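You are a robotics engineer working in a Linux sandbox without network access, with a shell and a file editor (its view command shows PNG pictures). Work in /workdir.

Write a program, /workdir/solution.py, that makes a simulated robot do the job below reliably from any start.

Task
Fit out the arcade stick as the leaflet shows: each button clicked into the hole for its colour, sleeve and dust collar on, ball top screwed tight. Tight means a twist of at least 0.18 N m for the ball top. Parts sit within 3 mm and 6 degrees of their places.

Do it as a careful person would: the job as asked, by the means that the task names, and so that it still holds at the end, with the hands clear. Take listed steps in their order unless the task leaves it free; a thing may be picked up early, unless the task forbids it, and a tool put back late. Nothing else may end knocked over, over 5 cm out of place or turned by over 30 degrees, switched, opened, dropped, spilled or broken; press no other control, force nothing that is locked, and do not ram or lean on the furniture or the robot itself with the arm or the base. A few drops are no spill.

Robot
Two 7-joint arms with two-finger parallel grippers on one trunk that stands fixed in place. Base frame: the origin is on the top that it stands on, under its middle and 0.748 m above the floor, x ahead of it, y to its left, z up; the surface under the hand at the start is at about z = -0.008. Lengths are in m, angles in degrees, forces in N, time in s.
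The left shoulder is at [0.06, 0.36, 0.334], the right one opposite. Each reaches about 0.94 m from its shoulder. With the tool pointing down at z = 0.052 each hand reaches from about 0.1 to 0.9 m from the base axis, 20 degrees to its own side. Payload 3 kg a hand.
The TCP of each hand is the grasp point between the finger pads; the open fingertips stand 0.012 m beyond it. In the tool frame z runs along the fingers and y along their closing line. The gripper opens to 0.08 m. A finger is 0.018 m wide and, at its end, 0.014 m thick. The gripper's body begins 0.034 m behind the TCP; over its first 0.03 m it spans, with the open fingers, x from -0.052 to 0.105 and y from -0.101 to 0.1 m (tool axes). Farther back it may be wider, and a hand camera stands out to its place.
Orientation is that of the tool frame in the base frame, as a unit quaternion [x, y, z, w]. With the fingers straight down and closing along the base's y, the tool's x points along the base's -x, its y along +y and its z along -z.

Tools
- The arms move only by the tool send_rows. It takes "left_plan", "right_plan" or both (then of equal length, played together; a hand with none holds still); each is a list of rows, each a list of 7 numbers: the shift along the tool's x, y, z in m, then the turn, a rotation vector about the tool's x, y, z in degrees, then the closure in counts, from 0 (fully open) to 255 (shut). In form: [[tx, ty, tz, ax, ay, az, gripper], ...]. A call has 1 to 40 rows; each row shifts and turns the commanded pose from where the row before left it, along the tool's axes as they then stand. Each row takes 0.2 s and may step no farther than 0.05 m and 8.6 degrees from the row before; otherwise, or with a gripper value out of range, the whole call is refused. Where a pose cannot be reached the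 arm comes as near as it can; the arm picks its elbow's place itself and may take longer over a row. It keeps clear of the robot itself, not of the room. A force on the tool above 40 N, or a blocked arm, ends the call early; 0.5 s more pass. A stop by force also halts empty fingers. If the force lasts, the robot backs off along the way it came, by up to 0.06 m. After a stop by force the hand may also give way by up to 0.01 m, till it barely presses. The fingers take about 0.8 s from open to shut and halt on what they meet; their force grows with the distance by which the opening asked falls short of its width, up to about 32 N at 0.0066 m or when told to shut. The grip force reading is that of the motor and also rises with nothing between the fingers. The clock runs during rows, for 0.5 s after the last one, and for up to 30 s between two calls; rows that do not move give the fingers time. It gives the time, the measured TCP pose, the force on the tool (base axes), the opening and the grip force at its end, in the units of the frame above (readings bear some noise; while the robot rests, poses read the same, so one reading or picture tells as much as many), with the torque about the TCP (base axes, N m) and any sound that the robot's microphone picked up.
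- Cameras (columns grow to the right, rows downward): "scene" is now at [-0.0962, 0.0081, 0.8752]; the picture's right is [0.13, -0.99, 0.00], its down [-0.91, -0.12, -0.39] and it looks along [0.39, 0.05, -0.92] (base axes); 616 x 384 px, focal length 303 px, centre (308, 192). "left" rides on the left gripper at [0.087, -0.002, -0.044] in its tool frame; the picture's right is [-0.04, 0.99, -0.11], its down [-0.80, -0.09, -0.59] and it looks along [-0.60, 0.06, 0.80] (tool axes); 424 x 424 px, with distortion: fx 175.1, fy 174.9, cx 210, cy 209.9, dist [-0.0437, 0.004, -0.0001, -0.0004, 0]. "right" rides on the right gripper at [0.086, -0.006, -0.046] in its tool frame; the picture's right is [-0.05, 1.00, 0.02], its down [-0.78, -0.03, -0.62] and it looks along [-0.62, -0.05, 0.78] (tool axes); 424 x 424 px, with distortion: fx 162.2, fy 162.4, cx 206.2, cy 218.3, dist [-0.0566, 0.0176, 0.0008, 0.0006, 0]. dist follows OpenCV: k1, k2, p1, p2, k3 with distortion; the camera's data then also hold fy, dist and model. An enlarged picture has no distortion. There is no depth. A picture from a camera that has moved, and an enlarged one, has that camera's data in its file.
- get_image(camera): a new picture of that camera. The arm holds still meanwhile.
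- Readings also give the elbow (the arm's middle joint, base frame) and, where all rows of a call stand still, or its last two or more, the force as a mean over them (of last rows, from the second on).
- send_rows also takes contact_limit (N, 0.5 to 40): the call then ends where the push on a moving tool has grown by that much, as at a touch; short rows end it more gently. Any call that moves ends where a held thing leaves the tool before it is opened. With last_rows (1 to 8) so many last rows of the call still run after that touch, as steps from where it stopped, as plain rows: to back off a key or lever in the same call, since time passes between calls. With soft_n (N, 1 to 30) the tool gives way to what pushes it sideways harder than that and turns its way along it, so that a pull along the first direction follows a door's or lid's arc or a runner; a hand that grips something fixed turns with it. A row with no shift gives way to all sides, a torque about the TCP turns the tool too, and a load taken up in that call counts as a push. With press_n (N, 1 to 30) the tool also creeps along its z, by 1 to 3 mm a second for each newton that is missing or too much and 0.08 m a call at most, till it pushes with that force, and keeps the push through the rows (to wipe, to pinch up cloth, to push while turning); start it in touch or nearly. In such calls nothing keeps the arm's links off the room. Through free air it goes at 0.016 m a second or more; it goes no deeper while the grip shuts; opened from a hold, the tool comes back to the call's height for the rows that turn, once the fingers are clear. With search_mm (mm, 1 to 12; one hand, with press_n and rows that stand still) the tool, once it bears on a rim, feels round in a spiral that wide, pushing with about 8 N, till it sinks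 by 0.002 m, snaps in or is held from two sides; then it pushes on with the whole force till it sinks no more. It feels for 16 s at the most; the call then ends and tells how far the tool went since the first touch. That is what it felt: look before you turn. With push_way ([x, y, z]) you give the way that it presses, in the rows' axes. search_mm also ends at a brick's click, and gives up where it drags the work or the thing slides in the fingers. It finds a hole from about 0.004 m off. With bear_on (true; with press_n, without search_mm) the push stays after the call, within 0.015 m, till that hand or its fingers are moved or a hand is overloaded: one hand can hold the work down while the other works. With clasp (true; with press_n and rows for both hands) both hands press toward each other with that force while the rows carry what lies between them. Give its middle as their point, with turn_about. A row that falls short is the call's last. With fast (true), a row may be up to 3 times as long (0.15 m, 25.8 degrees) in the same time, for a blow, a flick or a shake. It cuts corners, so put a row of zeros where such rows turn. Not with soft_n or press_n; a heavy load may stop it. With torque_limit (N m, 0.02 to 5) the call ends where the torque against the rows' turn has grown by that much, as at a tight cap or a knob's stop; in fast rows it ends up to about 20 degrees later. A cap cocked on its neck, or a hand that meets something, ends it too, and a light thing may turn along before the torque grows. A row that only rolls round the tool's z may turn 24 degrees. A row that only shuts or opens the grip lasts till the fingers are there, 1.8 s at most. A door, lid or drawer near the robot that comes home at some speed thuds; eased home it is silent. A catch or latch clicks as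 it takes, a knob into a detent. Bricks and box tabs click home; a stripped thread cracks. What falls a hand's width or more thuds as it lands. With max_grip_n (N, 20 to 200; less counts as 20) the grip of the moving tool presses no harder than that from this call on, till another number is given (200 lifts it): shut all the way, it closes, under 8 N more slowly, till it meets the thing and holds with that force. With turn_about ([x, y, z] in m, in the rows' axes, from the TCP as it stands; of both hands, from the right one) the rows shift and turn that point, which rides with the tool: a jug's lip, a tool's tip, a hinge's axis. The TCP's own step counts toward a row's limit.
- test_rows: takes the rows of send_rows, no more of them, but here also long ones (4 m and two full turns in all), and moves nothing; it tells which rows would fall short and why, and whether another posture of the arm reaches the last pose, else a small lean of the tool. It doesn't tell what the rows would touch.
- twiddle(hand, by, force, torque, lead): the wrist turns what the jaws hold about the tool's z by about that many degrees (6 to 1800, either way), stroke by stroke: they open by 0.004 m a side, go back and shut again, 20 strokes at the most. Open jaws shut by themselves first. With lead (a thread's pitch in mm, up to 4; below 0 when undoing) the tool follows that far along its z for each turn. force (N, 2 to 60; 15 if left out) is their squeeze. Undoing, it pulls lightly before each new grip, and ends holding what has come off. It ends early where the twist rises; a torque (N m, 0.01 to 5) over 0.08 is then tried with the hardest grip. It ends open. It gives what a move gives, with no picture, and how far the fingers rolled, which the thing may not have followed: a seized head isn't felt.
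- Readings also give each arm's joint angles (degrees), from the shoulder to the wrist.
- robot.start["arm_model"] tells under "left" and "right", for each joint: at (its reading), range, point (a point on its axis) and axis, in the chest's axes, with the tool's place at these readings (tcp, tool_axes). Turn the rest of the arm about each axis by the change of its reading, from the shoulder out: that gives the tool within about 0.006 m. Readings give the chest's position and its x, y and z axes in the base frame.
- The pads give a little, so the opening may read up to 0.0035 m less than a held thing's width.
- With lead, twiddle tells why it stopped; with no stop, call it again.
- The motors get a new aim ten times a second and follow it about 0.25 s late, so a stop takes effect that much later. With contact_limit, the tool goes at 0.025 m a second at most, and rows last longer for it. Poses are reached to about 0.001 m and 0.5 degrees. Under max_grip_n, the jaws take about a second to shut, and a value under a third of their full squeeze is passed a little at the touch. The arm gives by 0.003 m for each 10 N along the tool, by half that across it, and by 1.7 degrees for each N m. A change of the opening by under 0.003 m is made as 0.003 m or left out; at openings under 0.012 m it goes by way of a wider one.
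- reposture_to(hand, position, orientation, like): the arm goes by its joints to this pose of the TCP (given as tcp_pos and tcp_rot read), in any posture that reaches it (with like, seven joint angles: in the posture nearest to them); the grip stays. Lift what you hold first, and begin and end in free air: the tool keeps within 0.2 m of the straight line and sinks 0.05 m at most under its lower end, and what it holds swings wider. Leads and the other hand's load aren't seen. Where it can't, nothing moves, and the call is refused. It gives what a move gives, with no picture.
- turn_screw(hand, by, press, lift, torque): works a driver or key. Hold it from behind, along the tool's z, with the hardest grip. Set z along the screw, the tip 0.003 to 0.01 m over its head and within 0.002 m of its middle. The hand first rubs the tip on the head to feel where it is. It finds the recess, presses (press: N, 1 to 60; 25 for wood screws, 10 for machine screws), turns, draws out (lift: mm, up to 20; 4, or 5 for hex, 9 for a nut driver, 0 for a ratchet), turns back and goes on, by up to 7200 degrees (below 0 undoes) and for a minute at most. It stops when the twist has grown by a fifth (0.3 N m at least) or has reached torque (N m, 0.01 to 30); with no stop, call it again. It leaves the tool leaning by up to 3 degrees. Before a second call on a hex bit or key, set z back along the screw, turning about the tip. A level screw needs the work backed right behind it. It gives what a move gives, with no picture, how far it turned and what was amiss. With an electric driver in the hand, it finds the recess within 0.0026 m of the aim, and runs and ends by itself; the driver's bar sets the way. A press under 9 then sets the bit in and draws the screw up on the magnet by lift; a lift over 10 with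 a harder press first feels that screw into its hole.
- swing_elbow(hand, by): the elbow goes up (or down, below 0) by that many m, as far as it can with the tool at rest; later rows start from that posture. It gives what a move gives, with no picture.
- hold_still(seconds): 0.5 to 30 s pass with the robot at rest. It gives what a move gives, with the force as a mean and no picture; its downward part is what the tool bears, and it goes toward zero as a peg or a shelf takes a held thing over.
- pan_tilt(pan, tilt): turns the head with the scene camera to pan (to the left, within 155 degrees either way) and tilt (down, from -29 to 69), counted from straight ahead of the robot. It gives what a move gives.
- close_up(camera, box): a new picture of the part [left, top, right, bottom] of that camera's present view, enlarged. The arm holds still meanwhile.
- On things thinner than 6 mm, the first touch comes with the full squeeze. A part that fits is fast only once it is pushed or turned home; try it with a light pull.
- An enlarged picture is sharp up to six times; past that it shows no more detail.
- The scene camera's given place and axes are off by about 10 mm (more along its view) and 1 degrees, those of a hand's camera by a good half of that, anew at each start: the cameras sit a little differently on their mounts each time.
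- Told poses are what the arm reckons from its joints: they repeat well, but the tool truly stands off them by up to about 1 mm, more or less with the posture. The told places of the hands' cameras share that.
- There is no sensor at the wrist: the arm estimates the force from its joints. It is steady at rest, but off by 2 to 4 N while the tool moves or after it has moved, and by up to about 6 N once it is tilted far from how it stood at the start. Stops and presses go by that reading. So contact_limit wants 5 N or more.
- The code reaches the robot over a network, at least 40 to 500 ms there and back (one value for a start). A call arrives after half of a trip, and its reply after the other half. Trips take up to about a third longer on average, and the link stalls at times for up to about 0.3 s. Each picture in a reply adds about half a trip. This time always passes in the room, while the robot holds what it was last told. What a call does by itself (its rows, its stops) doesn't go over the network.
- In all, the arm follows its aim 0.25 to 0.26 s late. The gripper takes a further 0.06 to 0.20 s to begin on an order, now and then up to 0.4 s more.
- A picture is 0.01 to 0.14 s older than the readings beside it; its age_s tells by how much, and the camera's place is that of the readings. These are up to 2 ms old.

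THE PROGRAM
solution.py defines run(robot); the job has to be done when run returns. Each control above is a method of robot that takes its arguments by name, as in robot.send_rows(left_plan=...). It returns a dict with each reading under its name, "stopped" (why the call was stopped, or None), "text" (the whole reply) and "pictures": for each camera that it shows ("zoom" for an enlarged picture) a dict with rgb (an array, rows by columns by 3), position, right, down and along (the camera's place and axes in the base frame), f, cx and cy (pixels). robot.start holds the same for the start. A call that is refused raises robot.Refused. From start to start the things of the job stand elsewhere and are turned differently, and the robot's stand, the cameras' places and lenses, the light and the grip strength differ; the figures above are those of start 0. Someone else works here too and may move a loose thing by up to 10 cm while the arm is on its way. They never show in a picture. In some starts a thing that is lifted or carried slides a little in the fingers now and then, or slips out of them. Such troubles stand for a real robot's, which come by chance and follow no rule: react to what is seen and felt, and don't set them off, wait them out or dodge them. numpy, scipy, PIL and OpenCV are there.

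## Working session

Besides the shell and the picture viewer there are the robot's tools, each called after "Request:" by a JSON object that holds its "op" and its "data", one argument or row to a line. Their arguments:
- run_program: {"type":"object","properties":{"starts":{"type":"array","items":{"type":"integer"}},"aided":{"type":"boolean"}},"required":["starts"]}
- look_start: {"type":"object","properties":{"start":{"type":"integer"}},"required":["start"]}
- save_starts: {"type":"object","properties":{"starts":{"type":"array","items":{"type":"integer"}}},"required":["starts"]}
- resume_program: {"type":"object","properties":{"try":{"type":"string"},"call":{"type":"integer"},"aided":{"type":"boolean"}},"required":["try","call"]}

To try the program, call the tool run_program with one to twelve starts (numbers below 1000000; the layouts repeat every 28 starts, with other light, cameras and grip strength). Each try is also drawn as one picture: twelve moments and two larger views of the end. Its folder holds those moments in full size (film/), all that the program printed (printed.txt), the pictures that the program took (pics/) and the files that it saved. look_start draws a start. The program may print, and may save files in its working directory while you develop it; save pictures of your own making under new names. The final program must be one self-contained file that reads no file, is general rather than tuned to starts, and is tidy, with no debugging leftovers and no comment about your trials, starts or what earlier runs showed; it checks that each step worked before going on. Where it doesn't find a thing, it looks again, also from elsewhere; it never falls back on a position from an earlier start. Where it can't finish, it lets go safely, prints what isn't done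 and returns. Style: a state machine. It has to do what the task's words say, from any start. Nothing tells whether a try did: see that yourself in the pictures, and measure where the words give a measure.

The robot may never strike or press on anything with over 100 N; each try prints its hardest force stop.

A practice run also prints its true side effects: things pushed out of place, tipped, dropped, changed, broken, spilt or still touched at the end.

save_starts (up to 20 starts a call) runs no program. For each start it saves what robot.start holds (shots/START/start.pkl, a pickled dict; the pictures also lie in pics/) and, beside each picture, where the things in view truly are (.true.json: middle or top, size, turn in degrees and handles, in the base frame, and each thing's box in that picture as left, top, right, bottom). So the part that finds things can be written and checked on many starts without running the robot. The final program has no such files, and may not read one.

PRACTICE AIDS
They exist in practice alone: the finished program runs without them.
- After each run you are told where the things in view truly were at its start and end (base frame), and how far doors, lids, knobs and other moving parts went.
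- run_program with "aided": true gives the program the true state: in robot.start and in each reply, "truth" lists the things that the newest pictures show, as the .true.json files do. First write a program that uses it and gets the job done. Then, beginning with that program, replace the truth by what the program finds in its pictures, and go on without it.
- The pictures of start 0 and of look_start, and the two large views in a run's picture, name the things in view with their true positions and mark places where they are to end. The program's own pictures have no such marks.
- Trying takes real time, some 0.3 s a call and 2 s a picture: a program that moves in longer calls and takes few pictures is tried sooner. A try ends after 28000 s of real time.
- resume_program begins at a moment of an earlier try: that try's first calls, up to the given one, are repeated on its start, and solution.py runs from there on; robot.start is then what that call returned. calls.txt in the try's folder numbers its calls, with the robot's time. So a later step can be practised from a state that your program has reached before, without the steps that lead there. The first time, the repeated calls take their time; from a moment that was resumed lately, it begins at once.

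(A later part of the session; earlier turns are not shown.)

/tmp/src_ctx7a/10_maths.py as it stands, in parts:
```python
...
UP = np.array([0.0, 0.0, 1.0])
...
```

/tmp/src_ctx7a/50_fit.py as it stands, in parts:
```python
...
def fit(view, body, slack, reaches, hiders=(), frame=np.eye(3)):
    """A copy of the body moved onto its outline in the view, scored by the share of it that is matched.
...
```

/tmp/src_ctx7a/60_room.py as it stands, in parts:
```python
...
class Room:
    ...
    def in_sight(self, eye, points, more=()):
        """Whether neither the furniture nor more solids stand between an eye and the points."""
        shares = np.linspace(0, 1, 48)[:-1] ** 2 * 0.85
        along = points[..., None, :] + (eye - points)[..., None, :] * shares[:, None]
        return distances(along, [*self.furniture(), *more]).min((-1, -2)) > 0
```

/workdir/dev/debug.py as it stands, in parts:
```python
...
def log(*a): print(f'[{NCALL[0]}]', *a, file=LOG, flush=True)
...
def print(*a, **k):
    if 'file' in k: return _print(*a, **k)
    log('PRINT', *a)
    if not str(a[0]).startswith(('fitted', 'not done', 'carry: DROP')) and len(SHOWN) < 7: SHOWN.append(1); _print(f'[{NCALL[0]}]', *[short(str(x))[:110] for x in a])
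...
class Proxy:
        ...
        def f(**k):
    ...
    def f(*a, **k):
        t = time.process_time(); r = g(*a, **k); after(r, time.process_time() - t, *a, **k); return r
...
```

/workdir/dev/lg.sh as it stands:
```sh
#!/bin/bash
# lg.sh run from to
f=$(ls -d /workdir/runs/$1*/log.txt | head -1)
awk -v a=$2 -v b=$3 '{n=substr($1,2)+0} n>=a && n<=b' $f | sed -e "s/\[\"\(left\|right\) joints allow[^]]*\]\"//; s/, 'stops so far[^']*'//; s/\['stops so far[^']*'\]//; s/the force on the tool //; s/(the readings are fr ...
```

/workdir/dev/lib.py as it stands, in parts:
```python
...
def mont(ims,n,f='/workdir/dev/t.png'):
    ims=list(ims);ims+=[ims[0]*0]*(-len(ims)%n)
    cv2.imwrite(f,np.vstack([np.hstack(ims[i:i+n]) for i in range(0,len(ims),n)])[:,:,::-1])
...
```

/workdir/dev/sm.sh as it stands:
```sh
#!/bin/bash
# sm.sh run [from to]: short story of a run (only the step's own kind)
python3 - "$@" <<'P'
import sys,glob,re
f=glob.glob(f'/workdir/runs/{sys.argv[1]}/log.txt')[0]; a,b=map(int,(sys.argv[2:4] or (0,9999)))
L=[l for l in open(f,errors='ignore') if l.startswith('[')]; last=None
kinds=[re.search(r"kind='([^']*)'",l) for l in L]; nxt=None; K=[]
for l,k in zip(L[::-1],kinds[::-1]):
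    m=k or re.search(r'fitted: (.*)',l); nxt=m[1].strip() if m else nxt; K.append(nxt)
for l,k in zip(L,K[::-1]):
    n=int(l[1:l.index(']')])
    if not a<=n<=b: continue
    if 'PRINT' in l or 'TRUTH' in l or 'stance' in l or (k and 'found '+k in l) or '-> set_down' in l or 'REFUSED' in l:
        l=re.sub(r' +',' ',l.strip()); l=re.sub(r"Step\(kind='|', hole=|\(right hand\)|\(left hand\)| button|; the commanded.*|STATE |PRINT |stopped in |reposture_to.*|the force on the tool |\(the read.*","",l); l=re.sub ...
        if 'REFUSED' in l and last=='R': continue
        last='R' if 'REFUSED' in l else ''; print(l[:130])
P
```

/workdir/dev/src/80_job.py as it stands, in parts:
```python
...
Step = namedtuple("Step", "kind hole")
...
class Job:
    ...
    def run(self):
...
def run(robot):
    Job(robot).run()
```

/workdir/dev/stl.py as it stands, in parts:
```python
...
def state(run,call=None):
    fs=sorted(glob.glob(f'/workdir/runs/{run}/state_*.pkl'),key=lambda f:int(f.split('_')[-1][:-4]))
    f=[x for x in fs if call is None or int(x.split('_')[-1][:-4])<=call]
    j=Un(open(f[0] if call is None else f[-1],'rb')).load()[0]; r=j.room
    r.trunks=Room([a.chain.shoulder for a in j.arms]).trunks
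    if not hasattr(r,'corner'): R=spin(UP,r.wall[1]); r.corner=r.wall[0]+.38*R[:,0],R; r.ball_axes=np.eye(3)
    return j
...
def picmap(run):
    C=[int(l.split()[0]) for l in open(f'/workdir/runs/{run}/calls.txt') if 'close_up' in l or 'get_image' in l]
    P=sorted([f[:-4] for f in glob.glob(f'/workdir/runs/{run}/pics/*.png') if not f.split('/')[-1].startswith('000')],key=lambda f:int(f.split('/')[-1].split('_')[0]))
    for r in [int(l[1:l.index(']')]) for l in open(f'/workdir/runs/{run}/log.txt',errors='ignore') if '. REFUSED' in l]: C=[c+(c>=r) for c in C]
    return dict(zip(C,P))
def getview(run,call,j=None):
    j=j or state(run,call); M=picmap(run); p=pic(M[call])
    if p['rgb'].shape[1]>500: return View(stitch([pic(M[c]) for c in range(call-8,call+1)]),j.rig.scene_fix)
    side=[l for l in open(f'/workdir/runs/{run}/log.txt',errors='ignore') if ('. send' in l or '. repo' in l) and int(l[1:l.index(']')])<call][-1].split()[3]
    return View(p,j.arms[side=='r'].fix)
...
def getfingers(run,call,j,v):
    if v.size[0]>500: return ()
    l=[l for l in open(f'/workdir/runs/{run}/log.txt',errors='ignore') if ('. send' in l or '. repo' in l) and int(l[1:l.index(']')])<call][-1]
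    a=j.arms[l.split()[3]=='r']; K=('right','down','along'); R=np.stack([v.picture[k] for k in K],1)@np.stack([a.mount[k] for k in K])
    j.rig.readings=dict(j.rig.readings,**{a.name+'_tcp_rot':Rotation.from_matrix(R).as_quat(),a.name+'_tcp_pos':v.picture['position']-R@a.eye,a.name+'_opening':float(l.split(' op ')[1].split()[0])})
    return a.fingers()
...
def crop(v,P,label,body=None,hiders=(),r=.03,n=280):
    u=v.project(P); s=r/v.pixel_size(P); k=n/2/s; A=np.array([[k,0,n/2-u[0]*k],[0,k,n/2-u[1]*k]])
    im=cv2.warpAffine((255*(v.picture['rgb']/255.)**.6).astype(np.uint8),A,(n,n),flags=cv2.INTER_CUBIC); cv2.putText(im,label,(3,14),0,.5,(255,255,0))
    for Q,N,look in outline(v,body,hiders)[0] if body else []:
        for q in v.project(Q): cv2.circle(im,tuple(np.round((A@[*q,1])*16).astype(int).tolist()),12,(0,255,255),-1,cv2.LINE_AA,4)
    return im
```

View /workdir/runs/037_start2/film.png

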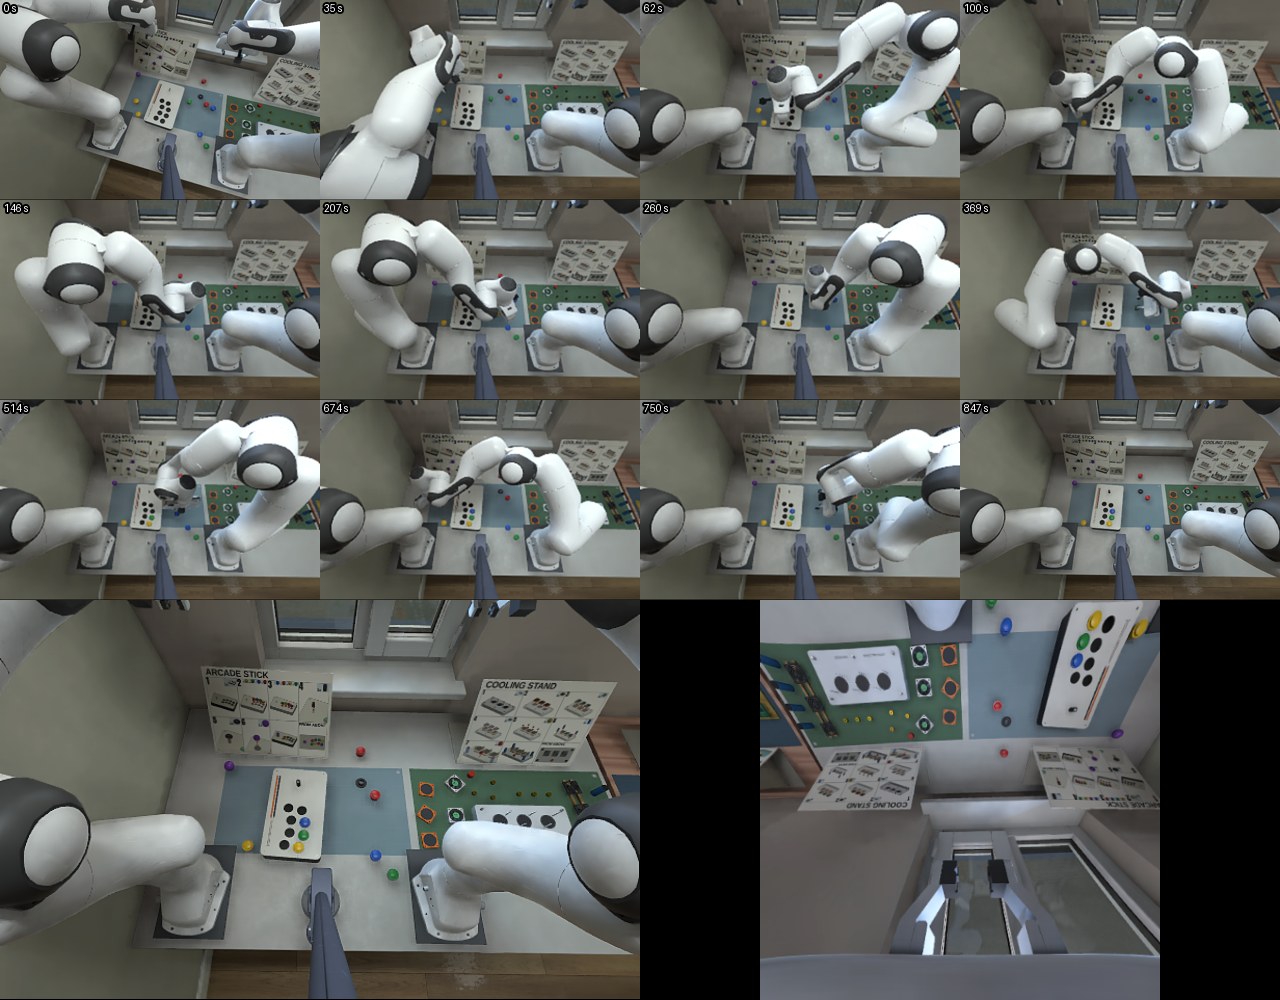

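Request:
{"op": "run_program", "data": {
  "starts": [16,17,18,20,24,26,27,75],
  "aided": true
}}

```text
start 16: the program ran to its end; ended at 855 s after 619 calls; force stops 0; side effects: none; picture: runs/039_start16/film.png
truly, at the start (base frame, m): arcade stick case middle [0.297, 0.099, 0.034], turned -89.0 degrees; shaft sleeve middle [0.285, -0.184, 0.006], turned 87.0 degrees; dust collar middle [0.445, -0.177, -0.001], turned 69.0 degrees; blue arcade button middle [0.46, -0.086, 0.007], turned -132.0 degrees; green arcade button middle [0.18, 0.07, 0.007], turned 114.0 degrees; red arcade button middle [0.092, 0.136, 0.007], turned 63.0 degrees; yellow arcade button middle [0.454, 0.17, 0.007], turned 116.0 degrees; red arcade button middle [0.452, 0.105, 0.007], turned -28.0 degrees; blue arcade button middle [0.186, -0.141, 0.007], turned -128.0 degrees; green arcade button middle [0.529, -0.097, 0.007], turned 34.0 degrees; ball top middle [0.389, 0.311, 0.01], turned -70.0 degrees; arcade stick leaflet middle [0.609, 0.209, 0.122], turned -90.0 degrees; dust filter middle [0.408, -0.292, -0.002], turned -103.0 degrees; white fan middle [0.404, -0.375, 0.001], turned -91.0 degrees; speed knob middle [0.478, -0.443, 0.002], turned 70.0 degrees; dust filter middle [0.314, -0.288, -0.002], turned -88.0 degrees
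truly, at the end (base frame, m): arcade stick case middle [0.297, 0.099, 0.034], turned -89.0 degrees; shaft sleeve middle [0.285, -0.184, 0.006], turned 87.0 degrees; dust collar middle [0.445, -0.177, -0.001], turned 69.0 degrees; blue arcade button middle [0.315, 0.101, 0.037], turned -128.0 degrees; green arcade button middle [0.279, -0.007, 0.037], turned 114.0 degrees; yellow arcade button middle [0.08, -0.006, 0.007], turned -67.0 degrees; red arcade button middle [0.288, 0.068, 0.037], turned 103.0 degrees; yellow arcade button middle [0.329, 0.025, 0.037], turned 172.0 degrees; red arcade button middle [0.319, -0.011, 0.037], turned -28.0 degrees; blue arcade button middle [0.289, 0.029, 0.037], turned -105.0 degrees; green arcade button middle [0.328, 0.064, 0.037], turned 94.0 degrees; ball top middle [0.389, 0.311, 0.01], turned -70.0 degrees
left Step(kind='yellow button', hole=4) real 656 s cpu 100

start 17: the program ran to its end; ended at 1000 s after 577 calls; force stops 0; side effects: none; picture: runs/039_start17/film.png
truly, at the start (base frame, m): arcade stick case middle [0.284, 0.143, 0.032], turned -95.0 degrees; dust collar middle [0.298, -0.103, -0.003], turned 140.0 degrees; blue arcade button middle [0.326, 0.344, 0.004], turned -31.0 degrees; green arcade button middle [0.406, 0.289, 0.004], turned -98.0 degrees; yellow arcade button middle [0.465, -0.125, 0.004], turned -164.0 degrees; red arcade button middle [0.465, 0.002, 0.004], turned -69.0 degrees; yellow arcade button middle [0.167, 0.165, 0.004], turned -24.0 degrees; red arcade button middle [0.079, 0.201, 0.004], turned -60.0 degrees; blue arcade button middle [0.295, -0.227, 0.004], turned 123.0 degrees; green arcade button middle [0.368, -0.114, 0.004], turned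 172.0 degrees; ball top middle [0.422, 0.191, 0.007], turned -156.0 degrees; arcade stick leaflet middle [0.618, 0.216, 0.117], turned -90.0 degrees; dust filter middle [0.422, -0.273, -0.005], turned -102.0 degrees; white fan middle [0.427, -0.369, -0.001], turned -94.0 degrees; dust filter middle [0.34, -0.282, -0.005], turned -82.0 degrees
truly, at the end (base frame, m): arcade stick case middle [0.284, 0.143, 0.032], turned -95.0 degrees; shaft sleeve middle [0.291, 0.227, 0.052], turned 86.0 degrees; dust collar middle [0.29, 0.227, 0.045], turned 135.0 degrees; blue arcade button middle [0.302, 0.143, 0.034], turned -36.0 degrees; green arcade button middle [0.311, 0.105, 0.034], turned -80.0 degrees; yellow arcade button middle [0.308, 0.066, 0.034], turned 155.0 degrees; red arcade button middle [0.295, 0.031, 0.034], turned -68.0 degrees; yellow arcade button middle [0.262, 0.151, 0.034], turned -73.0 degrees; red arcade button middle [0.272, 0.113, 0.034], turned 40.0 degrees; blue arcade button middle [0.268, 0.075, 0.034], turned 49.0 degrees; green arcade button middle [0.255, 0.039, 0.034], turned -168.0 degrees; ball top middle [0.291, 0.227, 0.08], turned 106.0 degrees
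truly, parts that move: second window sash turns from 0 (shut) to 80 (open) degrees: 0 at the start, 0 to 0 on the way, 0 at the end
[301] insert: the red button has slid in the fingers
[375] carry: row 2 : the held thing left the tool
left [] real 794 s cpu 60

start 18: the program ran to its end; ended at 873 s after 655 calls; force stops 1, the hardest at 70 N; side effects: none; picture: runs/039_start18/film.png
truly, at the start (base frame, m): arcade stick case middle [0.307, 0.049, 0.04], turned -92.0 degrees; dust collar middle [0.544, -0.071, 0.002], turned 46.0 degrees; red arcade button middle [0.403, -0.173, 0.01], turned 132.0 degrees; blue arcade button middle [0.258, 0.304, 0.01], turned -147.0 degrees; green arcade button middle [0.378, 0.258, 0.01], turned 50.0 degrees; yellow arcade button middle [0.279, -0.2, 0.01], turned -103.0 degrees; green arcade button middle [0.154, 0.04, 0.01], turned 175.0 degrees; yellow arcade button middle [0.349, -0.256, 0.01], turned -160.0 degrees; red arcade button middle [0.44, 0.063, 0.01], turned -6.0 degrees; blue arcade button middle [0.435, -0.095, 0.01], turned -54.0 degrees; ball top middle [0.099, 0.183, 0.013], turned 36.0 degrees; arcade stick leaflet middle [0.597, 0.224, 0.123], turned -92.0 degrees; dust filter middle [0.42, -0.32, 0.0], turned -93.0 degrees; white fan middle [0.445, -0.412, 0.004], turned -130.0 degrees; dust filter middle [0.333, -0.322, 0.0], turned -86.0 degrees; white fan middle [0.337, -0.404, 0.004], turned -87.0 degrees
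truly, at the end (base frame, m): arcade stick case middle [0.307, 0.049, 0.04], turned -92.0 degrees; dust collar middle [0.544, -0.071, 0.002], turned 46.0 degrees; red arcade button middle [0.293, -0.025, 0.043], turned 87.0 degrees; blue arcade button middle [0.28, -0.064, 0.043], turned -121.0 degrees; green arcade button middle [0.337, -0.032, 0.043], turned 24.0 degrees; yellow arcade button middle [0.295, 0.016, 0.043], turned -2.0 degrees; green arcade button middle [0.283, 0.058, 0.043], turned 119.0 degrees; yellow arcade button middle [0.323, -0.071, 0.043], turned -160.0 degrees; red arcade button middle [0.326, 0.051, 0.043], turned 82.0 degrees; blue arcade button middle [0.338, 0.009, 0.043], turned -135.0 degrees; ball top middle [0.099, 0.183, 0.013], turned 36.0 degrees
left Step(kind='sleeve', hole=None) real 668 s cpu 95

start 20: the program ran to its end; ended at 811 s after 510 calls; force stops 0; side effects: none; picture: runs/039_start20/film.png
truly, at the start (base frame, m): arcade stick case middle [0.307, 0.068, 0.038], turned -87.0 degrees; dust collar middle [0.487, 0.052, 0.003], turned -132.0 degrees; red arcade button middle [0.485, 0.301, 0.011], turned -140.0 degrees; yellow arcade button middle [0.44, -0.153, 0.011], turned -176.0 degrees; green arcade button middle [0.425, 0.198, 0.011], turned 163.0 degrees; blue arcade button middle [0.474, -0.023, 0.011], turned 73.0 degrees; green arcade button middle [0.395, -0.131, 0.011], turned -3.0 degrees; blue arcade button middle [0.236, 0.252, 0.011], turned 102.0 degrees; red arcade button middle [0.078, -0.139, 0.011], turned -170.0 degrees; yellow arcade button middle [0.125, 0.14, 0.011], turned 140.0 degrees; ball top middle [0.149, -0.044, 0.013], turned -125.0 degrees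; arcade stick leaflet middle [0.638, 0.17, 0.124], turned -87.0 degrees; dust filter middle [0.438, -0.247, 0.001], turned -108.0 degrees; speed knob middle [0.478, -0.399, 0.006], turned 126.0 degrees; white fan middle [0.428, -0.349, 0.005], turned -77.0 degrees; dust filter middle [0.348, -0.259, 0.001], turned -92.0 degrees
truly, at the end (base frame, m): arcade stick case middle [0.307, 0.068, 0.038], turned -87.0 degrees; shaft sleeve middle [0.303, 0.153, 0.058], turned 96.0 degrees; dust collar middle [0.302, 0.153, 0.051], turned -132.0 degrees; red arcade button middle [0.325, 0.071, 0.041], turned -54.0 degrees; yellow arcade button middle [0.339, 0.034, 0.041], turned 134.0 degrees; green arcade button middle [0.341, -0.005, 0.041], turned 62.0 degrees; blue arcade button middle [0.332, -0.042, 0.041], turned 72.0 degrees; green arcade button middle [0.284, 0.073, 0.041], turned 2.0 degrees; blue arcade button middle [0.299, 0.037, 0.041], turned 62.0 degrees; red arcade button middle [0.3, -0.002, 0.041], turned -40.0 degrees; yellow arcade button middle [0.292, -0.039, 0.041], turned 161.0 degrees; ball top middle [0.302, 0.153, 0.086], turned 152.0 degrees
truly, parts that move: second window sash turns from 0 (shut) to 80 (open) degrees: 0 at the start, 0 to 0 on the way, 0 at the end
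left [] real 691 s cpu 48

start 24: the program ran to its end; ended at 1032 s after 545 calls; force stops 0; side effects: none; picture: runs/039_start24/film.png
truly, at the start (base frame, m): arcade stick case middle [0.328, 0.083, 0.033], turned -93.0 degrees; dust collar middle [0.516, -0.161, -0.001], turned -18.0 degrees; blue arcade button middle [0.29, 0.429, 0.007], turned -145.0 degrees; yellow arcade button middle [0.364, -0.151, 0.007], turned -143.0 degrees; red arcade button middle [0.339, 0.298, 0.007], turned 34.0 degrees; green arcade button middle [0.449, 0.211, 0.007], turned 2.0 degrees; red arcade button middle [0.073, -0.141, 0.007], turned -17.0 degrees; green arcade button middle [0.155, 0.002, 0.007], turned 171.0 degrees; blue arcade button middle [0.295, -0.149, 0.007], turned 61.0 degrees; yellow arcade button middle [0.463, 0.107, 0.007], turned 107.0 degrees; ball top middle [0.414, -0.206, 0.009], turned 138.0 degrees; arcade stick leaflet middle [0.612, 0.093, 0.123], turned -91.0 degrees; dust filter middle [0.416, -0.282, -0.002], turned -91.0 degrees; dust filter middle [0.337, -0.284, -0.002], turned -90.0 degrees; white fan middle [0.46, -0.378, 0.001], turned -63.0 degrees; dust filter middle [0.252, -0.282, -0.002], turned -78.0 degrees
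truly, at the end (base frame, m): arcade stick case middle [0.328, 0.083, 0.033], turned -93.0 degrees; shaft sleeve middle [0.333, 0.166, 0.053], turned 135.0 degrees; dust collar middle [0.333, 0.166, 0.046], turned -14.0 degrees; blue arcade button middle [0.315, 0.016, 0.036], turned -30.0 degrees; yellow arcade button middle [0.302, -0.02, 0.036], turned -108.0 degrees; red arcade button middle [0.354, 0.009, 0.036], turned 49.0 degrees; green arcade button middle [0.342, -0.027, 0.036], turned 0.0 degrees; red arcade button middle [0.307, 0.091, 0.036], turned -1.0 degrees; green arcade button middle [0.317, 0.053, 0.036], turned 165.0 degrees; blue arcade button middle [0.346, 0.084, 0.036], turned 119.0 degrees; yellow arcade button middle [0.356, 0.046, 0.036], turned -173.0 degrees; ball top middle [0.333, 0.166, 0.081], turned 25.0 degrees
[101] grasp: the fingers didn't get the red button
[290] insert: the blue button has slid in the fingers
[405] insert: the sleeve has slid in the fingers
left [] real 799 s cpu 62

start 26: the program ran to its end; ended at 960 s after 552 calls; force stops 0; side effects: none; picture: runs/039_start26/film.png
truly, at the start (base frame, m): arcade stick case middle [0.223, 0.149, 0.038], turned -179.0 degrees; shaft sleeve middle [0.149, -0.035, 0.009], turned -86.0 degrees; dust collar middle [0.439, -0.133, 0.001], turned -21.0 degrees; yellow arcade button middle [0.256, 0.307, 0.009], turned -165.0 degrees; blue arcade button middle [0.522, -0.06, 0.009], turned 117.0 degrees; green arcade button middle [0.407, 0.043, 0.009], turned 115.0 degrees; red arcade button middle [0.284, -0.056, 0.009], turned -111.0 degrees; green arcade button middle [0.242, -0.007, 0.009], turned -161.0 degrees; red arcade button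 middle [0.438, 0.228, 0.009], turned -166.0 degrees; yellow arcade button middle [0.375, 0.337, 0.009], turned 50.0 degrees; blue arcade button middle [0.378, -0.139, 0.009], turned 127.0 degrees; ball top middle [0.186, 0.32, 0.012], turned -16.0 degrees; arcade stick leaflet middle [0.562, 0.246, 0.121], turned -89.0 degrees
truly, at the end (base frame, m): arcade stick case middle [0.223, 0.149, 0.038], turned -179.0 degrees; shaft sleeve middle [0.313, 0.151, 0.059], turned -86.0 degrees; dust collar middle [0.313, 0.151, 0.052], turned -20.0 degrees; yellow arcade button middle [0.15, 0.158, 0.041], turned 178.0 degrees; blue arcade button middle [0.186, 0.116, 0.041], turned 98.0 degrees; green arcade button middle [0.145, 0.115, 0.041], turned 113.0 degrees; red arcade button middle [0.191, 0.159, 0.041], turned -136.0 degrees; green arcade button middle [0.23, 0.173, 0.041], turned 152.0 degrees; red arcade button middle [0.106, 0.125, 0.041], turned -137.0 degrees; yellow arcade button middle [0.226, 0.13, 0.041], turned 50.0 degrees; blue arcade button middle [0.111, 0.168, 0.041], turned 33.0 degrees; ball top middle [0.313, 0.151, 0.089], turned -121.0 degrees
left [] real 770 s cpu 57

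start 27: the program ran to its end; ended at 1026 s after 830 calls; force stops 0; side effects: none; picture: runs/039_start27/film.png
truly, at the start (base frame, m): arcade stick case middle [0.297, 0.015, 0.036], turned -89.0 degrees; shaft sleeve middle [0.47, -0.045, 0.007], turned -11.0 degrees; dust collar middle [0.52, -0.114, 0.0], turned -179.0 degrees; red arcade button middle [0.459, 0.136, 0.008], turned 75.0 degrees; blue arcade button middle [0.113, -0.018, 0.008], turned -91.0 degrees; green arcade button middle [0.175, 0.225, 0.008], turned -12.0 degrees; yellow arcade button middle [0.331, -0.197, 0.008], turned 45.0 degrees; green arcade button middle [0.39, -0.154, 0.008], turned -42.0 degrees; yellow arcade button middle [0.494, -0.247, 0.008], turned 155.0 degrees; red arcade button middle [0.17, 0.078, 0.008], turned -80.0 degrees; blue arcade button middle [0.432, -0.049, 0.008], turned 99.0 degrees; ball top middle [0.432, 0.041, 0.011], turned -156.0 degrees; arcade stick leaflet middle [0.603, 0.138, 0.125], turned -89.0 degrees; dust filter middle [0.4, -0.334, -0.001], turned -89.0 degrees; white fan middle [0.433, -0.423, 0.002], turned -112.0 degrees; thumb nut middle [0.43, -0.49, 0.001], turned 111.0 degrees
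truly, at the end (base frame, m): arcade stick case middle [0.297, 0.015, 0.036], turned -89.0 degrees; shaft sleeve middle [0.296, 0.102, 0.056], turned -10.0 degrees; dust collar middle [0.306, 0.063, 0.049], turned 172.0 degrees; red arcade button middle [0.316, 0.017, 0.039], turned -1.0 degrees; blue arcade button middle [0.279, -0.094, 0.039], turned -88.0 degrees; green arcade button middle [0.275, 0.021, 0.039], turned -33.0 degrees; yellow arcade button middle [0.32, -0.098, 0.039], turned 50.0 degrees; green arcade button middle [0.33, -0.06, 0.039], turned -52.0 degrees; yellow arcade button middle [0.288, -0.017, 0.039], turned 165.0 degrees; red arcade button middle [0.289, -0.056, 0.039], turned 141.0 degrees; blue arcade button middle [0.329, -0.021, 0.039], turned 34.0 degrees; ball top middle [0.432, 0.041, 0.011], turned -156.0 degrees; second window handle middle [0.794, -0.155, 0.531], turned to 0.0 degrees (shut 0.0, open 90.0)
truly, parts that move: second window sash turns from 0 (shut) to 80 (open) degrees: 0 at the start, 0 to 0 on the way, 0 at the end; second window handle turns from 0 (shut) to 90 (open) degrees: 0 at the start, 0 to 0 on the way, 0 at the end
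[227] carry: row 5 : the held thing left the tool
[487] carry: stopped : the held thing left the tool
left Step(kind='collar', hole=None) real 816 s cpu 106

start 75: the program ran to its end; ended at 1453 s after 1094 calls; force stops 1, the hardest at 49 N; side effects: none; picture: runs/039_start75/film.png
truly, at the start (base frame, m): arcade stick case middle [0.292, 0.152, 0.04], turned -94.0 degrees; shaft sleeve middle [0.165, 0.005, 0.012], turned -35.0 degrees; dust collar middle [0.468, 0.145, 0.005], turned 118.0 degrees; red arcade button middle [0.137, 0.089, 0.013], turned -131.0 degrees; blue arcade button middle [0.214, 0.338, 0.013], turned -158.0 degrees; green arcade button middle [0.14, -0.19, 0.013], turned -35.0 degrees; yellow arcade button middle [0.134, 0.163, 0.013], turned -167.0 degrees; green arcade button middle [0.256, 0.418, 0.013], turned 157.0 degrees; yellow arcade button middle [0.439, -0.056, 0.013], turned 24.0 degrees; red arcade button middle [0.083, 0.222, 0.013], turned 132.0 degrees; blue arcade button middle [0.216, -0.101, 0.013], turned 152.0 degrees; ball top middle [0.298, -0.095, 0.015], turned -73.0 degrees; arcade stick leaflet middle [0.577, 0.406, 0.13], turned -85.0 degrees; dust filter middle [0.408, -0.187, 0.003], turned -131.0 degrees
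truly, at the end (base frame, m): arcade stick case middle [0.292, 0.152, 0.04], turned -94.0 degrees; shaft sleeve middle [0.428, 0.009, 0.012], turned 13.0 degrees; dust collar middle [0.426, 0.012, 0.026], turned -130.0 degrees; red arcade button middle [0.31, 0.153, 0.043], turned 165.0 degrees; blue arcade button middle [0.265, 0.047, 0.043], turned -137.0 degrees; green arcade button middle [0.318, 0.076, 0.043], turned -150.0 degrees; yellow arcade button middle [0.28, 0.121, 0.043], turned -103.0 degrees; green arcade button middle [0.27, 0.16, 0.043], turned 166.0 degrees; yellow arcade button middle [0.305, 0.04, 0.043], turned 30.0 degrees; red arcade button middle [0.278, 0.083, 0.043], turned -108.0 degrees; blue arcade button middle [0.32, 0.114, 0.043], turned -175.0 degrees; ball top middle [0.298, -0.095, 0.015], turned -73.0 degrees
[291] insert: the yellow button has slid in the fingers
[440] insert: the collar didn't find its seat
[472] insert: the collar didn't find its seat
[502] insert: the collar didn't find its seat
left Step(kind='collar', hole=None) real 1053 s cpu 145
```

```bash
cd /workdir/dev && ./lg.sh 039_start75 405 442 170 | grep -v best_of | grep -v "found.*button" | sed "s/{'contact_limit': \([0-9]*\)}/cl\1/; s/changed by as much as was asked/touch/"; ./sm.sh 039_start75 441 600 | grep -v "found" | head
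```

```text
[405] . send r 11 cl10 t 518.0 [467.3 144.8 47.5] F [0.8 1.5 0.8] Mz 0.02 op 0.035 
[406] . send r 11 cl6 t 520.8 [467. 144.6 15.6] F [0.3 0.9 0.5] Mz 0.12 op 0.035 
[407] . send r 2 t 522.2 [467. 144.5 15.7] F [0.2 1.1 0.9] Mz 0.11 op 0.0201 
[408] . send r 8 t 524.4 [467. 144.8 102.3] F [0.7 1.6 0.1] Mz -0.09 op 0.0201 
[408] STATE -> carry cpu 0.0
[409] fit check_grip collar [467.2 144.8 90.7] tilt 0.1 s 0.74 err [-0.8 -0.2 -0.3] truetilt 0 moved [-0.2 0.1 -0.2]
[409] fit check_grip collar [466.7 144.9 90.4] tilt 0.6 s 0.76 err [-1.3 -0.1 -0.6] truetilt 0 moved [-0.7 0. 0.1]
[410] . send r 2 t 525.8 [466.9 144.7 125.3] F [ 0.4 0.2 -0.3] Mz -0.1 op 0.0201 
[411] . send r 10 t 528.4 [296.9 236.9 124.8] F [0.7 0.8 0.8] Mz 0.11 op 0.0201 
[412] STATE -> insert cpu 0.3
[412] stance Step(kind='collar', hole=None) right cost 3.3 pitch 0 yaw 180 [296.6 237.2 65.3]
[413] fit look_at_case case s 0.77 moved [-0.6 -0.6 -0. ] 0.14
[414] fit check_grip collar [296.9 236.6 113.3] tilt 0.0 s 0.89 err [-1.1 -0.4 -0.7] truetilt 0 moved [-0.2 0.3 -0.2]
[414] fit check_grip collar [296.6 236.7 113.1] tilt 0.5 s 0.88 err [-1.4 -0.3 -0.9] truetilt 0 moved [-0.6 0.2 0.1]
[415] . send r 5 cl10 t 530.4 [296.8 236.8 101.1] F [1.1 0.6 0.7] Mz 0.13 op 0.0201 
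[416] fit check_grip collar [296.7 236.5 89.8] tilt 0.1 s 0.78 err [-1.3 -0.5 -0.2] truetilt 0 moved [-0.1 0.1 -0.1]
[416] fit check_grip collar [296.6 236.5 89.7] tilt 0.3 s 0.78 err [-1.4 -0.5 -0.3] truetilt 0 moved [-0.2 0.1 -0.1]
[417] . send r 1 cl10 t 531.4 [296.9 237.1 98.8] F [-0.3 0.2 0.9] Mz 0.07 op 0.0201 
[418] . send r 29 cl6 t 534.4 [296.8 237.7 88.7] F [0.4 1.8 2.1] Mz 0.0 op 0.0201 row 12 : touch 
[419] . send r 20 cl6 t 535.7 [297.2 237.1 88.8] F [0.5 1. 2.7] Mz -0.04 op 0.0201 row 4 : touch 
[420] . send r 2 t 536.7 [296.9 237.1 90.1] F [0.4 1.3 2.2] Mz -0.09 op 0.0201 
[421] . send r 21 cl6 t 538.3 [297.2 237.8 88.8] F [-0.2 0.1 0.7] Mz -0.07 op 0.0201 row 5 : touch 
[422] . send r 20 cl6 t 539.7 [297.5 237.6 88.8] F [-0.2 1.2 0.4] Mz -0.01 op 0.0201 row 4 : touch 
[423] . send r 2 t 540.7 [298.6 237.3 89.7] F [-0.9 1.3 -1.3] Mz -0.04 op 0.0201 
[424] . send r 21 cl6 t 542.0 [298.6 237.8 88.6] F [-0.1 0.2 0.2] Mz 0.02 op 0.0201 row 4 : touch 
[425] . send r 20 cl6 t 543.4 [298.8 238.1 88.6] F [-0.5 0.9 -0.5] Mz 0.04 op 0.0201 row 4 : touch 
[426] . send r 2 t 544.4 [297.3 237.8 89.8] F [-0.8 0.2 -0.4] Mz -0.01 op 0.0201 
[427] . send r 21 cl6 t 545.9 [297.6 238.3 88.8] F [-0.7 0. 1.3] Mz 0.04 op 0.0201 row 5 : touch 
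[428] . send r 20 cl6 t 547.4 [297.8 238.7 88.8] F [-0.8 0.3 0.8] Mz 0.03 op 0.0201 row 4 : touch 
[429] . send r 2 t 548.5 [296.7 237.8 89.9] F [-0.4 0.4 -0.5] Mz -0.01 op 0.0201 
[430] . send r 21 cl6 t 550.0 [296.9 238.5 88.7] F [-0.3 -0.2 0.6] Mz -0.01 op 0.0201 row 5 : touch 
[431] . send r 20 cl6 t 551.4 [296.9 238. 88.7] F [ 1.2 -0.2 0.3] Mz -0.08 op 0.0201 row 4 : touch 
[432] . send r 2 t 552.4 [296.7 236.9 89.9] F [ 0.7 -0.8 -1.1] Mz -0.07 op 0.0201 
[433] . send r 21 cl6 t 554.1 [296.9 237.2 88.6] F [-0.1 -0.4 0.6] Mz -0.05 op 0.0201 row 5 : touch 
[434] . send r 20 cl6 t 555.4 [296.8 237. 88.6] F [-0.3 -0.1 0.9] Mz -0.09 op 0.0201 row 4 : touch 
[435] . send r 2 t 556.4 [296.9 236. 89.6] F [ 0.3 -0.1 -0.1] Mz -0.14 op 0.0201 
[436] . send r 21 cl6 t 558.1 [296.9 236.8 88.6] F [ 0.4 -0.4 1.1] Mz -0.07 op 0.0201 row 5 : touch 
[437] . send r 20 cl6 t 559.3 [297.4 236.5 88.6] F [1. 0.4 1.6] Mz -0.12 op 0.0201 row 3 : touch 
[438] . send r 2 t 560.3 [298.4 236.6 89.7] F [0.7 0.7 0.7] Mz -0.16 op 0.0201 
[439] . send r 21 cl6 t 561.9 [298.8 237.3 88.8] F [0. 0.9 2. ] Mz -0.16 op 0.0201 row 5 : touch 
[440] . send r 20 cl6 t 563.3 [298.4 237.2 88.8] F [-0.2 1. 1.2] Mz -0.07 op 0.0201 row 5 : touch 
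[440] PRINT insert: the collar didn't find its seat
[441] . send r 2 t 564.3 [298.4 237.2 88.8] F [-0.2 1. 0.8] Mz -0.07 op 0.0201 
[442] . send r 4 t 565.8 [298.4 236.3 124.9] F [0.9 1.3 1. ] Mz 0.05 op 0.0201 
[442] STATE -> carry cpu 0.0
[445] stance collarNone) right cost 3.4 pitch 0 yaw -150 [296 236 65]
[472] insert: the collar didn't find its seat
[477] stance collarNone) right cost 3.4 pitch 0 yaw -120 [296 236 65]
[502] insert: the collar didn't find its seat
[505] -> set_down cpu 0.0
```

```bash
cd /workdir/dev && grep -B5 "passed its limit" ../runs/039_start18/log.txt | sed 's/  */ /g' | cut -c1-170; ./sm.sh 039_start18 330 9999 | tail -12; echo; ./sm.sh 039_start16 300 9999 | tail -10; echo;  ./sm.sh 039_start27 480 9999 | tail -12
```

```text
[235] . send r 1 t 345.0 [279.4 -64.6 96.5] F [-0.5 -0.6 2.3] Mz 0.14 op 0.0 
[237] . send r 5 {'contact_limit': 10} t 346.9 [279.3 -64.3 74.1] F [ 1.1 -0.7 2.3] Mz 0.09 op 0.0 
[238] . send r 4 {'contact_limit': 6} t 348.4 [279.3 -64.9 70.5] F [-0.8 -0.4 0.6] Mz 0.18 op 0.0 
[239] . send r 3 t 349.8 [279.5 -64.7 70.3] F [-1.6 -1.4 5.5] Mz 0.18 op 0.0 
[240] . send r 3 t 351.1 [279.5 -64.6 70.2] F [-2.3 -4.1 13.5] Mz 0.16 op 0.0 
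[241] . send r 3 t 352.4 [279.3 -65.2 69.5] F [-0.6 -0.2 0. ] Mz 0.07 op 0.0 row 3 : passed its limit at 70 N ['heard: snap']
[560] stance sleeveNone) left cost 18 pitch 40 yaw -45 [ 80 -25 20]
[587] found sleeve [ 80 -25 9.5] tilt 0.0 s 0.90 err [-0.4 0.5 -0.5] truetilt 0
[592] stance sleeveNone) right cost 20 pitch 40 yaw -45 [ 80 -25 20]
[613] found sleeve [311 -33 61] tilt 0.0 s 0.60 err [230 -7.9 51] truetilt 0
[618] found sleeve [ 80 -25 9.5] tilt 0.0 s 0.93 err [-0.6 0.4 -0.5] truetilt 0
[619] stance sleeveNone) left cost 18 pitch 40 yaw -45 [ 80 -25 20]
[640] found sleeve [311 -33 61] tilt 0.0 s 0.60 err [230 -7.8 51] truetilt 0
[646] found sleeve [ 80 -25 9.5] tilt 0.0 s 0.92 err [-0.4 0.3 -0.5] truetilt 0
[647] stance sleeveNone) left cost 19 pitch 40 yaw -15 [ 80 -25 20]
[655] not done: sleeve
[655] not done: collar
[655] not done: ball top

[550] found yellow [80 -6.7 6.7] tilt 0.0 s 0.97 err [ 0.1 -0.7 -0.3] truetilt 0
[554] stance yellow4) right cost 42 pitch 40 yaw -15 [80 -6.7 17]
[579] found yellow [80 -6.8 6.8] tilt 0.0 s 0.95 err [ 0.1 -0.8 -0.2] truetilt 0
[580] stance yellow4) left cost 41 pitch 40 yaw -15 [80 -6.8 18 ]
[606] found yellow [80 -7. 6.8] tilt 0.0 s 0.95 err [ 0.2 -1. -0.2] truetilt 0
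[610] stance yellow4) right cost 42 pitch 40 yaw -15 [80 -7. 18 ]
[619] not done: yellow in hole 5
[619] not done: sleeve
[619] not done: collar
[619] not done: ball top

[765] stance collarNone) left cost 113 pitch -30 yaw 60 [295 64 63]
[770] found collar [296 66 49 ] tilt 179 s 0.82
[776] -> set_down cpu 0.0
[785] found collar [306 53 48] tilt 179 s 0.89 err [ 0.6 0.4 -0.4] truetilt 180
[786] stance collarNone) left cost 109 pitch -35 yaw 165 [308 52 63]
[790] found collar [305 53 49] tilt 179 s 0.90 err [-0.1 0.7 0.2] truetilt 180
[796] -> set_down cpu 0.0
[807] found collar [296 62 48] tilt 179 s 0.86
[808] stance collarNone) left cost 113 pitch -30 yaw 60 [295 60 63]
[819] -> set_down cpu 0.0
[830] not done: collar
[830] not done: ball top
```

```bash
cd /workdir/dev && cat >> lg.sh <<'P'
P
cat > lq.sh <<'P'
#!/bin/bash
# lq.sh run from to [width]: quiet log
./lg.sh $1 $2 $3 400 | grep -v "best_of\|found \|fit \(follow_case\|look_at\)" | sed "s/{'contact_limit': \([0-9]*\)}/cl\1/; s/changed by as much as was asked/touch/; s/ t [0-9.]* / /; s/F \[[^]]*\] Mz [-0-9.]* //; s/Step(kind=//; s/STATE //" | cut -c1-${4:-150}
P
chmod +x lq.sh; n=$(grep -n "stance Step(kind='sleeve'" ../runs/039_start18/log.txt | head -1 | sed 's/.*:\[\([0-9]*\)\].*/\1/'); ./lq.sh 039_start18 $((n-6)) $((n+50)) 230 | head -50; grep -h "passed its limit" ../runs/0[23]*/log.txt | grep snap | sed 's/  */ /g; s/F \[.*row/row/' | cut -c1-120; cat ../runs/0[23]*/log.txt | grep -c "heard: snap"
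```

```text
[382] . send l 2 [392.5 -58.2 170.1] op 0.0801 
[384] . repo l 0 [ 272.3 -139.9 175.3] op 0.0801 [ 6 18 59 138 36 17 -107] 
[385] . repo l 0 [198.8 -96.4 167.5] op 0.0801 [ -5 21 85 147 85 -5 -42] 
[386] . repo l 0 [ 97.3 55.5 160.2] op 0.0801 [-17 25 110 156 131 -26 27] 
[387] -> choose cpu 2.3
[388] . test ['left hand would fall short: row 1 (row 1: joint 5, 6 at its end (1 is at the shoulder); short by 0.087 m and 62.0 degrees; another posture of the arm reaches the last pose)']
[388] -> approach cpu 0.7
[388] stance 'sleeve', hole=None) left cost 18.3 pitch 40 yaw -45 [ 80.5 -25.7 20.6]
[389] . repo l 0 [ 144.8 -109.9 194.4] op 0.0801 [-11 25 95 146 98 -3 22] 
[390] . repo l 0 [ 181.8 -198. 239. ] op 0.0801 [ -4 26 80 135 67 19 16] 
[391] . repo l 0 [ 89.8 -146.6 173.4] op 0.0801 [ 11 26 66 135 35 40 24] 
[392] . repo l 0 [ 80.7 -25.4 103.3] op 0.0801 [ 25 26 52 136 1 62 34] 
[393] . send l 2 [ 80.5 -25.7 103.3] op 0.0279 
[395] -> choose cpu 1.0
[395] -> recover cpu 0.0
[396] . send l 2 [ 80.5 -25.7 103.3] op 0.0279 
[397] . send l 1 [ 80.5 -25.7 103.3] op 0.0279 
[398] . repo l 0 [389.3 53.8 279.8] op 0.0279 [ 8 -1 34 124 4 78 19] 
[399] . repo l 0 [449.4 280.1 550.5] op 0.0279 [ -8 -28 14 114 7 93 5] 
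[409] -> search cpu 3.2
[410] . repo l 0 [474.9 34.3 405.9] op 0.0279 [-10 -15 38 124 38 63 10] 
[411] . repo l 0 [396.8 -93.2 283.2] op 0.0279 [ -8 -2 58 134 70 33 14] 
[412] . repo l 0 [257.3 -80.7 184.2] op 0.0279 [-14 10 85 145 102 5 21] 
[413] . repo l 0 [ 97.2 54.6 160.4] op 0.0279 [-17 25 110 156 131 -26 27] 
[414] . send l 2 [ 97. 54.3 160.5] op 0.0801 
[415] -> choose cpu 0.4
[416] . test ['left hand would fall short: row 1 (row 1: joint 5, 6 at its end (1 is at the shoulder); short by 0.049 m and 27.0 degrees; another posture of the arm reaches the last pose)']
[416] -> approach cpu 0.7
[416] stance 'sleeve', hole=None) left cost 19.4 pitch 40 yaw -15 [ 80.5 -25.7 20.6]
[417] . repo l 0 [133.7 -75.4 150.7] op 0.0801 [ -4 21 88 150 96 -1 25] 
[418] . repo l 0 [ 139.9 -121. 148.4] op 0.0801 [ 8 19 68 144 59 22 23] 
[419] . repo l 0 [ 80.1 -25.5 103.4] op 0.0801 [ 15 22 58 146 22 47 41] 
[420] . send l 2 [ 80.3 -25.7 103.4] op 0.0281 
[422] -> choose cpu 0.7
[422] -> recover cpu 0.0
[423] . send l 2 [ 80.3 -25.7 103.4] op 0.0281 
[424] . send l 1 [ 80.3 -25.7 103.4] op 0.0281 
[425] . repo l 0 [385.3 46. 267.3] op 0.0281 [ 2 -3 37 130 15 70 22] 
[426] . repo l 0 [450.3 280.1 550.3] op 0.0281 [ -9 -28 15 113 7 94 4] 
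[436] -> search cpu 3.3
[437] . repo l 0 [476.5 34.3 406.1] op 0.0281 [-10 -15 37 124 38 64 10] 
[438] . repo l 0 [398.5 -93.2 284.3] op 0.0281 [-10 -2 60 134 70 34 15] 
[95] . send r 3 t 128.6 [143.5 67.3 64.2] row 3 : passed its limit at 40 N ['heard: snap']
[184] . send l 3 t 262.0 [351.3 140.4 64.3] row 3 : passed its limit at 63 N ['heard: snap']
[252] . send r 3 t 331.4 [238.9 -46.4 71.3] row 2 : passed its limit at 40 N ['heard: snap']
[198] . send l 3 t 257.8 [305.7 104.4 62.8] row 2 : passed its limit at 40 N ['heard: snap']
[306] . send r 3 t 444.2 [308.4 -39. 71.6] row 3 : passed its limit at 44 N ['heard: snap']
[241] . send r 3 t 352.4 [279.3 -65.2 69.5] row 3 : passed its limit at 70 N ['heard: snap']
[164] . send l 3 t 222.9 [320. 114.2 68.5] row 3 : passed its limit at 49 N ['heard: snap']
212
```

```bash
cd /workdir/dev && cat > t2.py <<'P'
from stl import *
ims=[]
for run,kind in(('039_start18','sleeve'),('039_start16','yellow button')):
    L=[l for l in open(f'/workdir/runs/{run}/log.txt') if 'stance' in l and kind in l][-3:-1]; M=picmap(run)
    for l in L:
        c0=int(l[1:l.index(']')]); j=state(run,c0); p=[p for p in j.room.parts if p.kind==kind][0]; c=min(c for c in M if c>c0)
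        v=getview(run,c,j); h=getfingers(run,c,j,v); f=fit(v,p,(.01,.01,.0004,0,0,0),(.003,.002,.001),h)
        ims.append(crop(v,p.position,f'{run[4:]} {c} s{f.score:.2f}',p,h,.06,330)); print(l.strip()[:110],v.origin,j.room.in_sight(v.origin,p.position),j.room.in_sight(v.origin,p.position+.01*UP))
mont(ims,4)
P
rm -f t.png; OMP_NUM_THREADS=1 python t2.py
```

```text
[592]   stance Step(kind='sleeve', hole=None) right cost 20.3 pitch 40 yaw -45 [ 80.6 -25.5  20.6] [0.0535 0.0058 0.2066] False False
[619]   stance Step(kind='sleeve', hole=None) left cost 18.3 pitch 40 yaw -45 [ 80.4 -25.6  20.6] [0.0519 0.0073 0.1947] False False
[554]   stance Step(kind='yellow button', hole=4) right cost 42.2 pitch 40 yaw -15 [80.1 -6.7 17.9] [0.0376 0.0065 0.1857] False False
[580]   stance Step(kind='yellow button', hole=4) left cost 41.6 pitch 40 yaw -15 [80.1 -6.8 18. ] [0.0486 0.0072 0.1986] False False
```

View /workdir/dev/t.png

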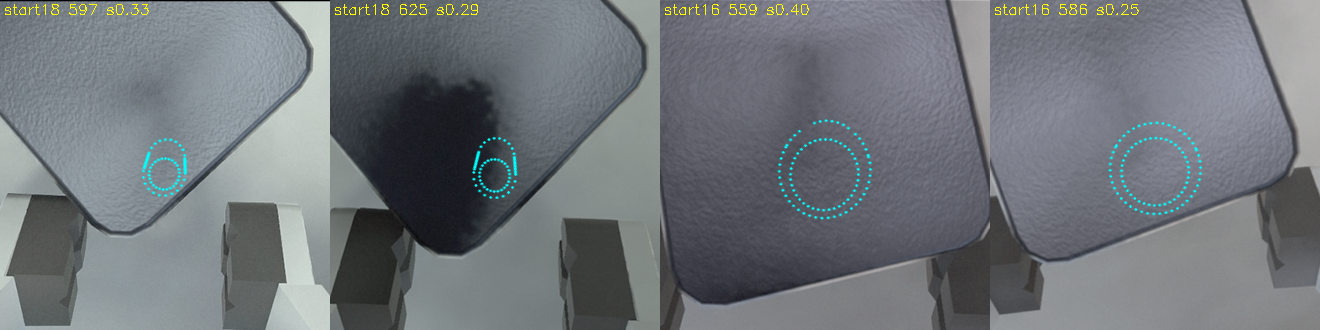

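```bash
cd /workdir/dev; grep -n "stance\|PRINT\|found collar" ../runs/039_start27/log.txt | awk -F'[][]' '$2>=487 && $2<=640' | cut -d: -f2- | sed 's/  */ /g; s/Step(kind=.collar., hole=None)//' | cut -c1-100 | head -40
```

```text
[487] PRINT carry: stopped (right hand): the held thing left the tool; the commanded pose is now the
[502] found collar [ 511.8 -110.4 -0.3] tilt 179.9 s 0.90 err [-0.2 -0.4 -0.3] truetilt 180
[503] stance  left cost 113.4 pitch -30 yaw 45 [ 510.4 -111.8 13.7]
[509] found collar [ 512.7 -108.7 -0.1] tilt 180.0 s 0.90 err [ 0.7 1.3 -0.1] truetilt 180
[526] found collar [297.5 71.6 48.7] tilt 179.9 s 0.88 err [ 0.5 -0.4 -0.3] truetilt 180
[527] stance  left cost 108.9 pitch -35 yaw -105 [298.1 73.8 63.3]
[548] found collar [297.6 72.1 49.2] tilt 179.9 s 0.89 err [0.6 0.1 0.2] truetilt 180
[561] stance  left cost 108.9 pitch -35 yaw -75 [297. 74.3 63.3]
[567] found collar [298.5 71.2 49.2] tilt 179.9 s 0.60 err [ 1.5 -0.8 0.2] truetilt 180
[588] found collar [294.5 64.6 48.8] tilt 179.9 s 0.88 
[589] stance  left cost 108.9 pitch -35 yaw -75 [293.9 66.8 63.3]
[611] found collar [294.4 65.1 49.2] tilt 180.0 s 0.89 
[625] stance  right cost 108.7 pitch -35 yaw -90 [294.4 67.4 63.3]
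```

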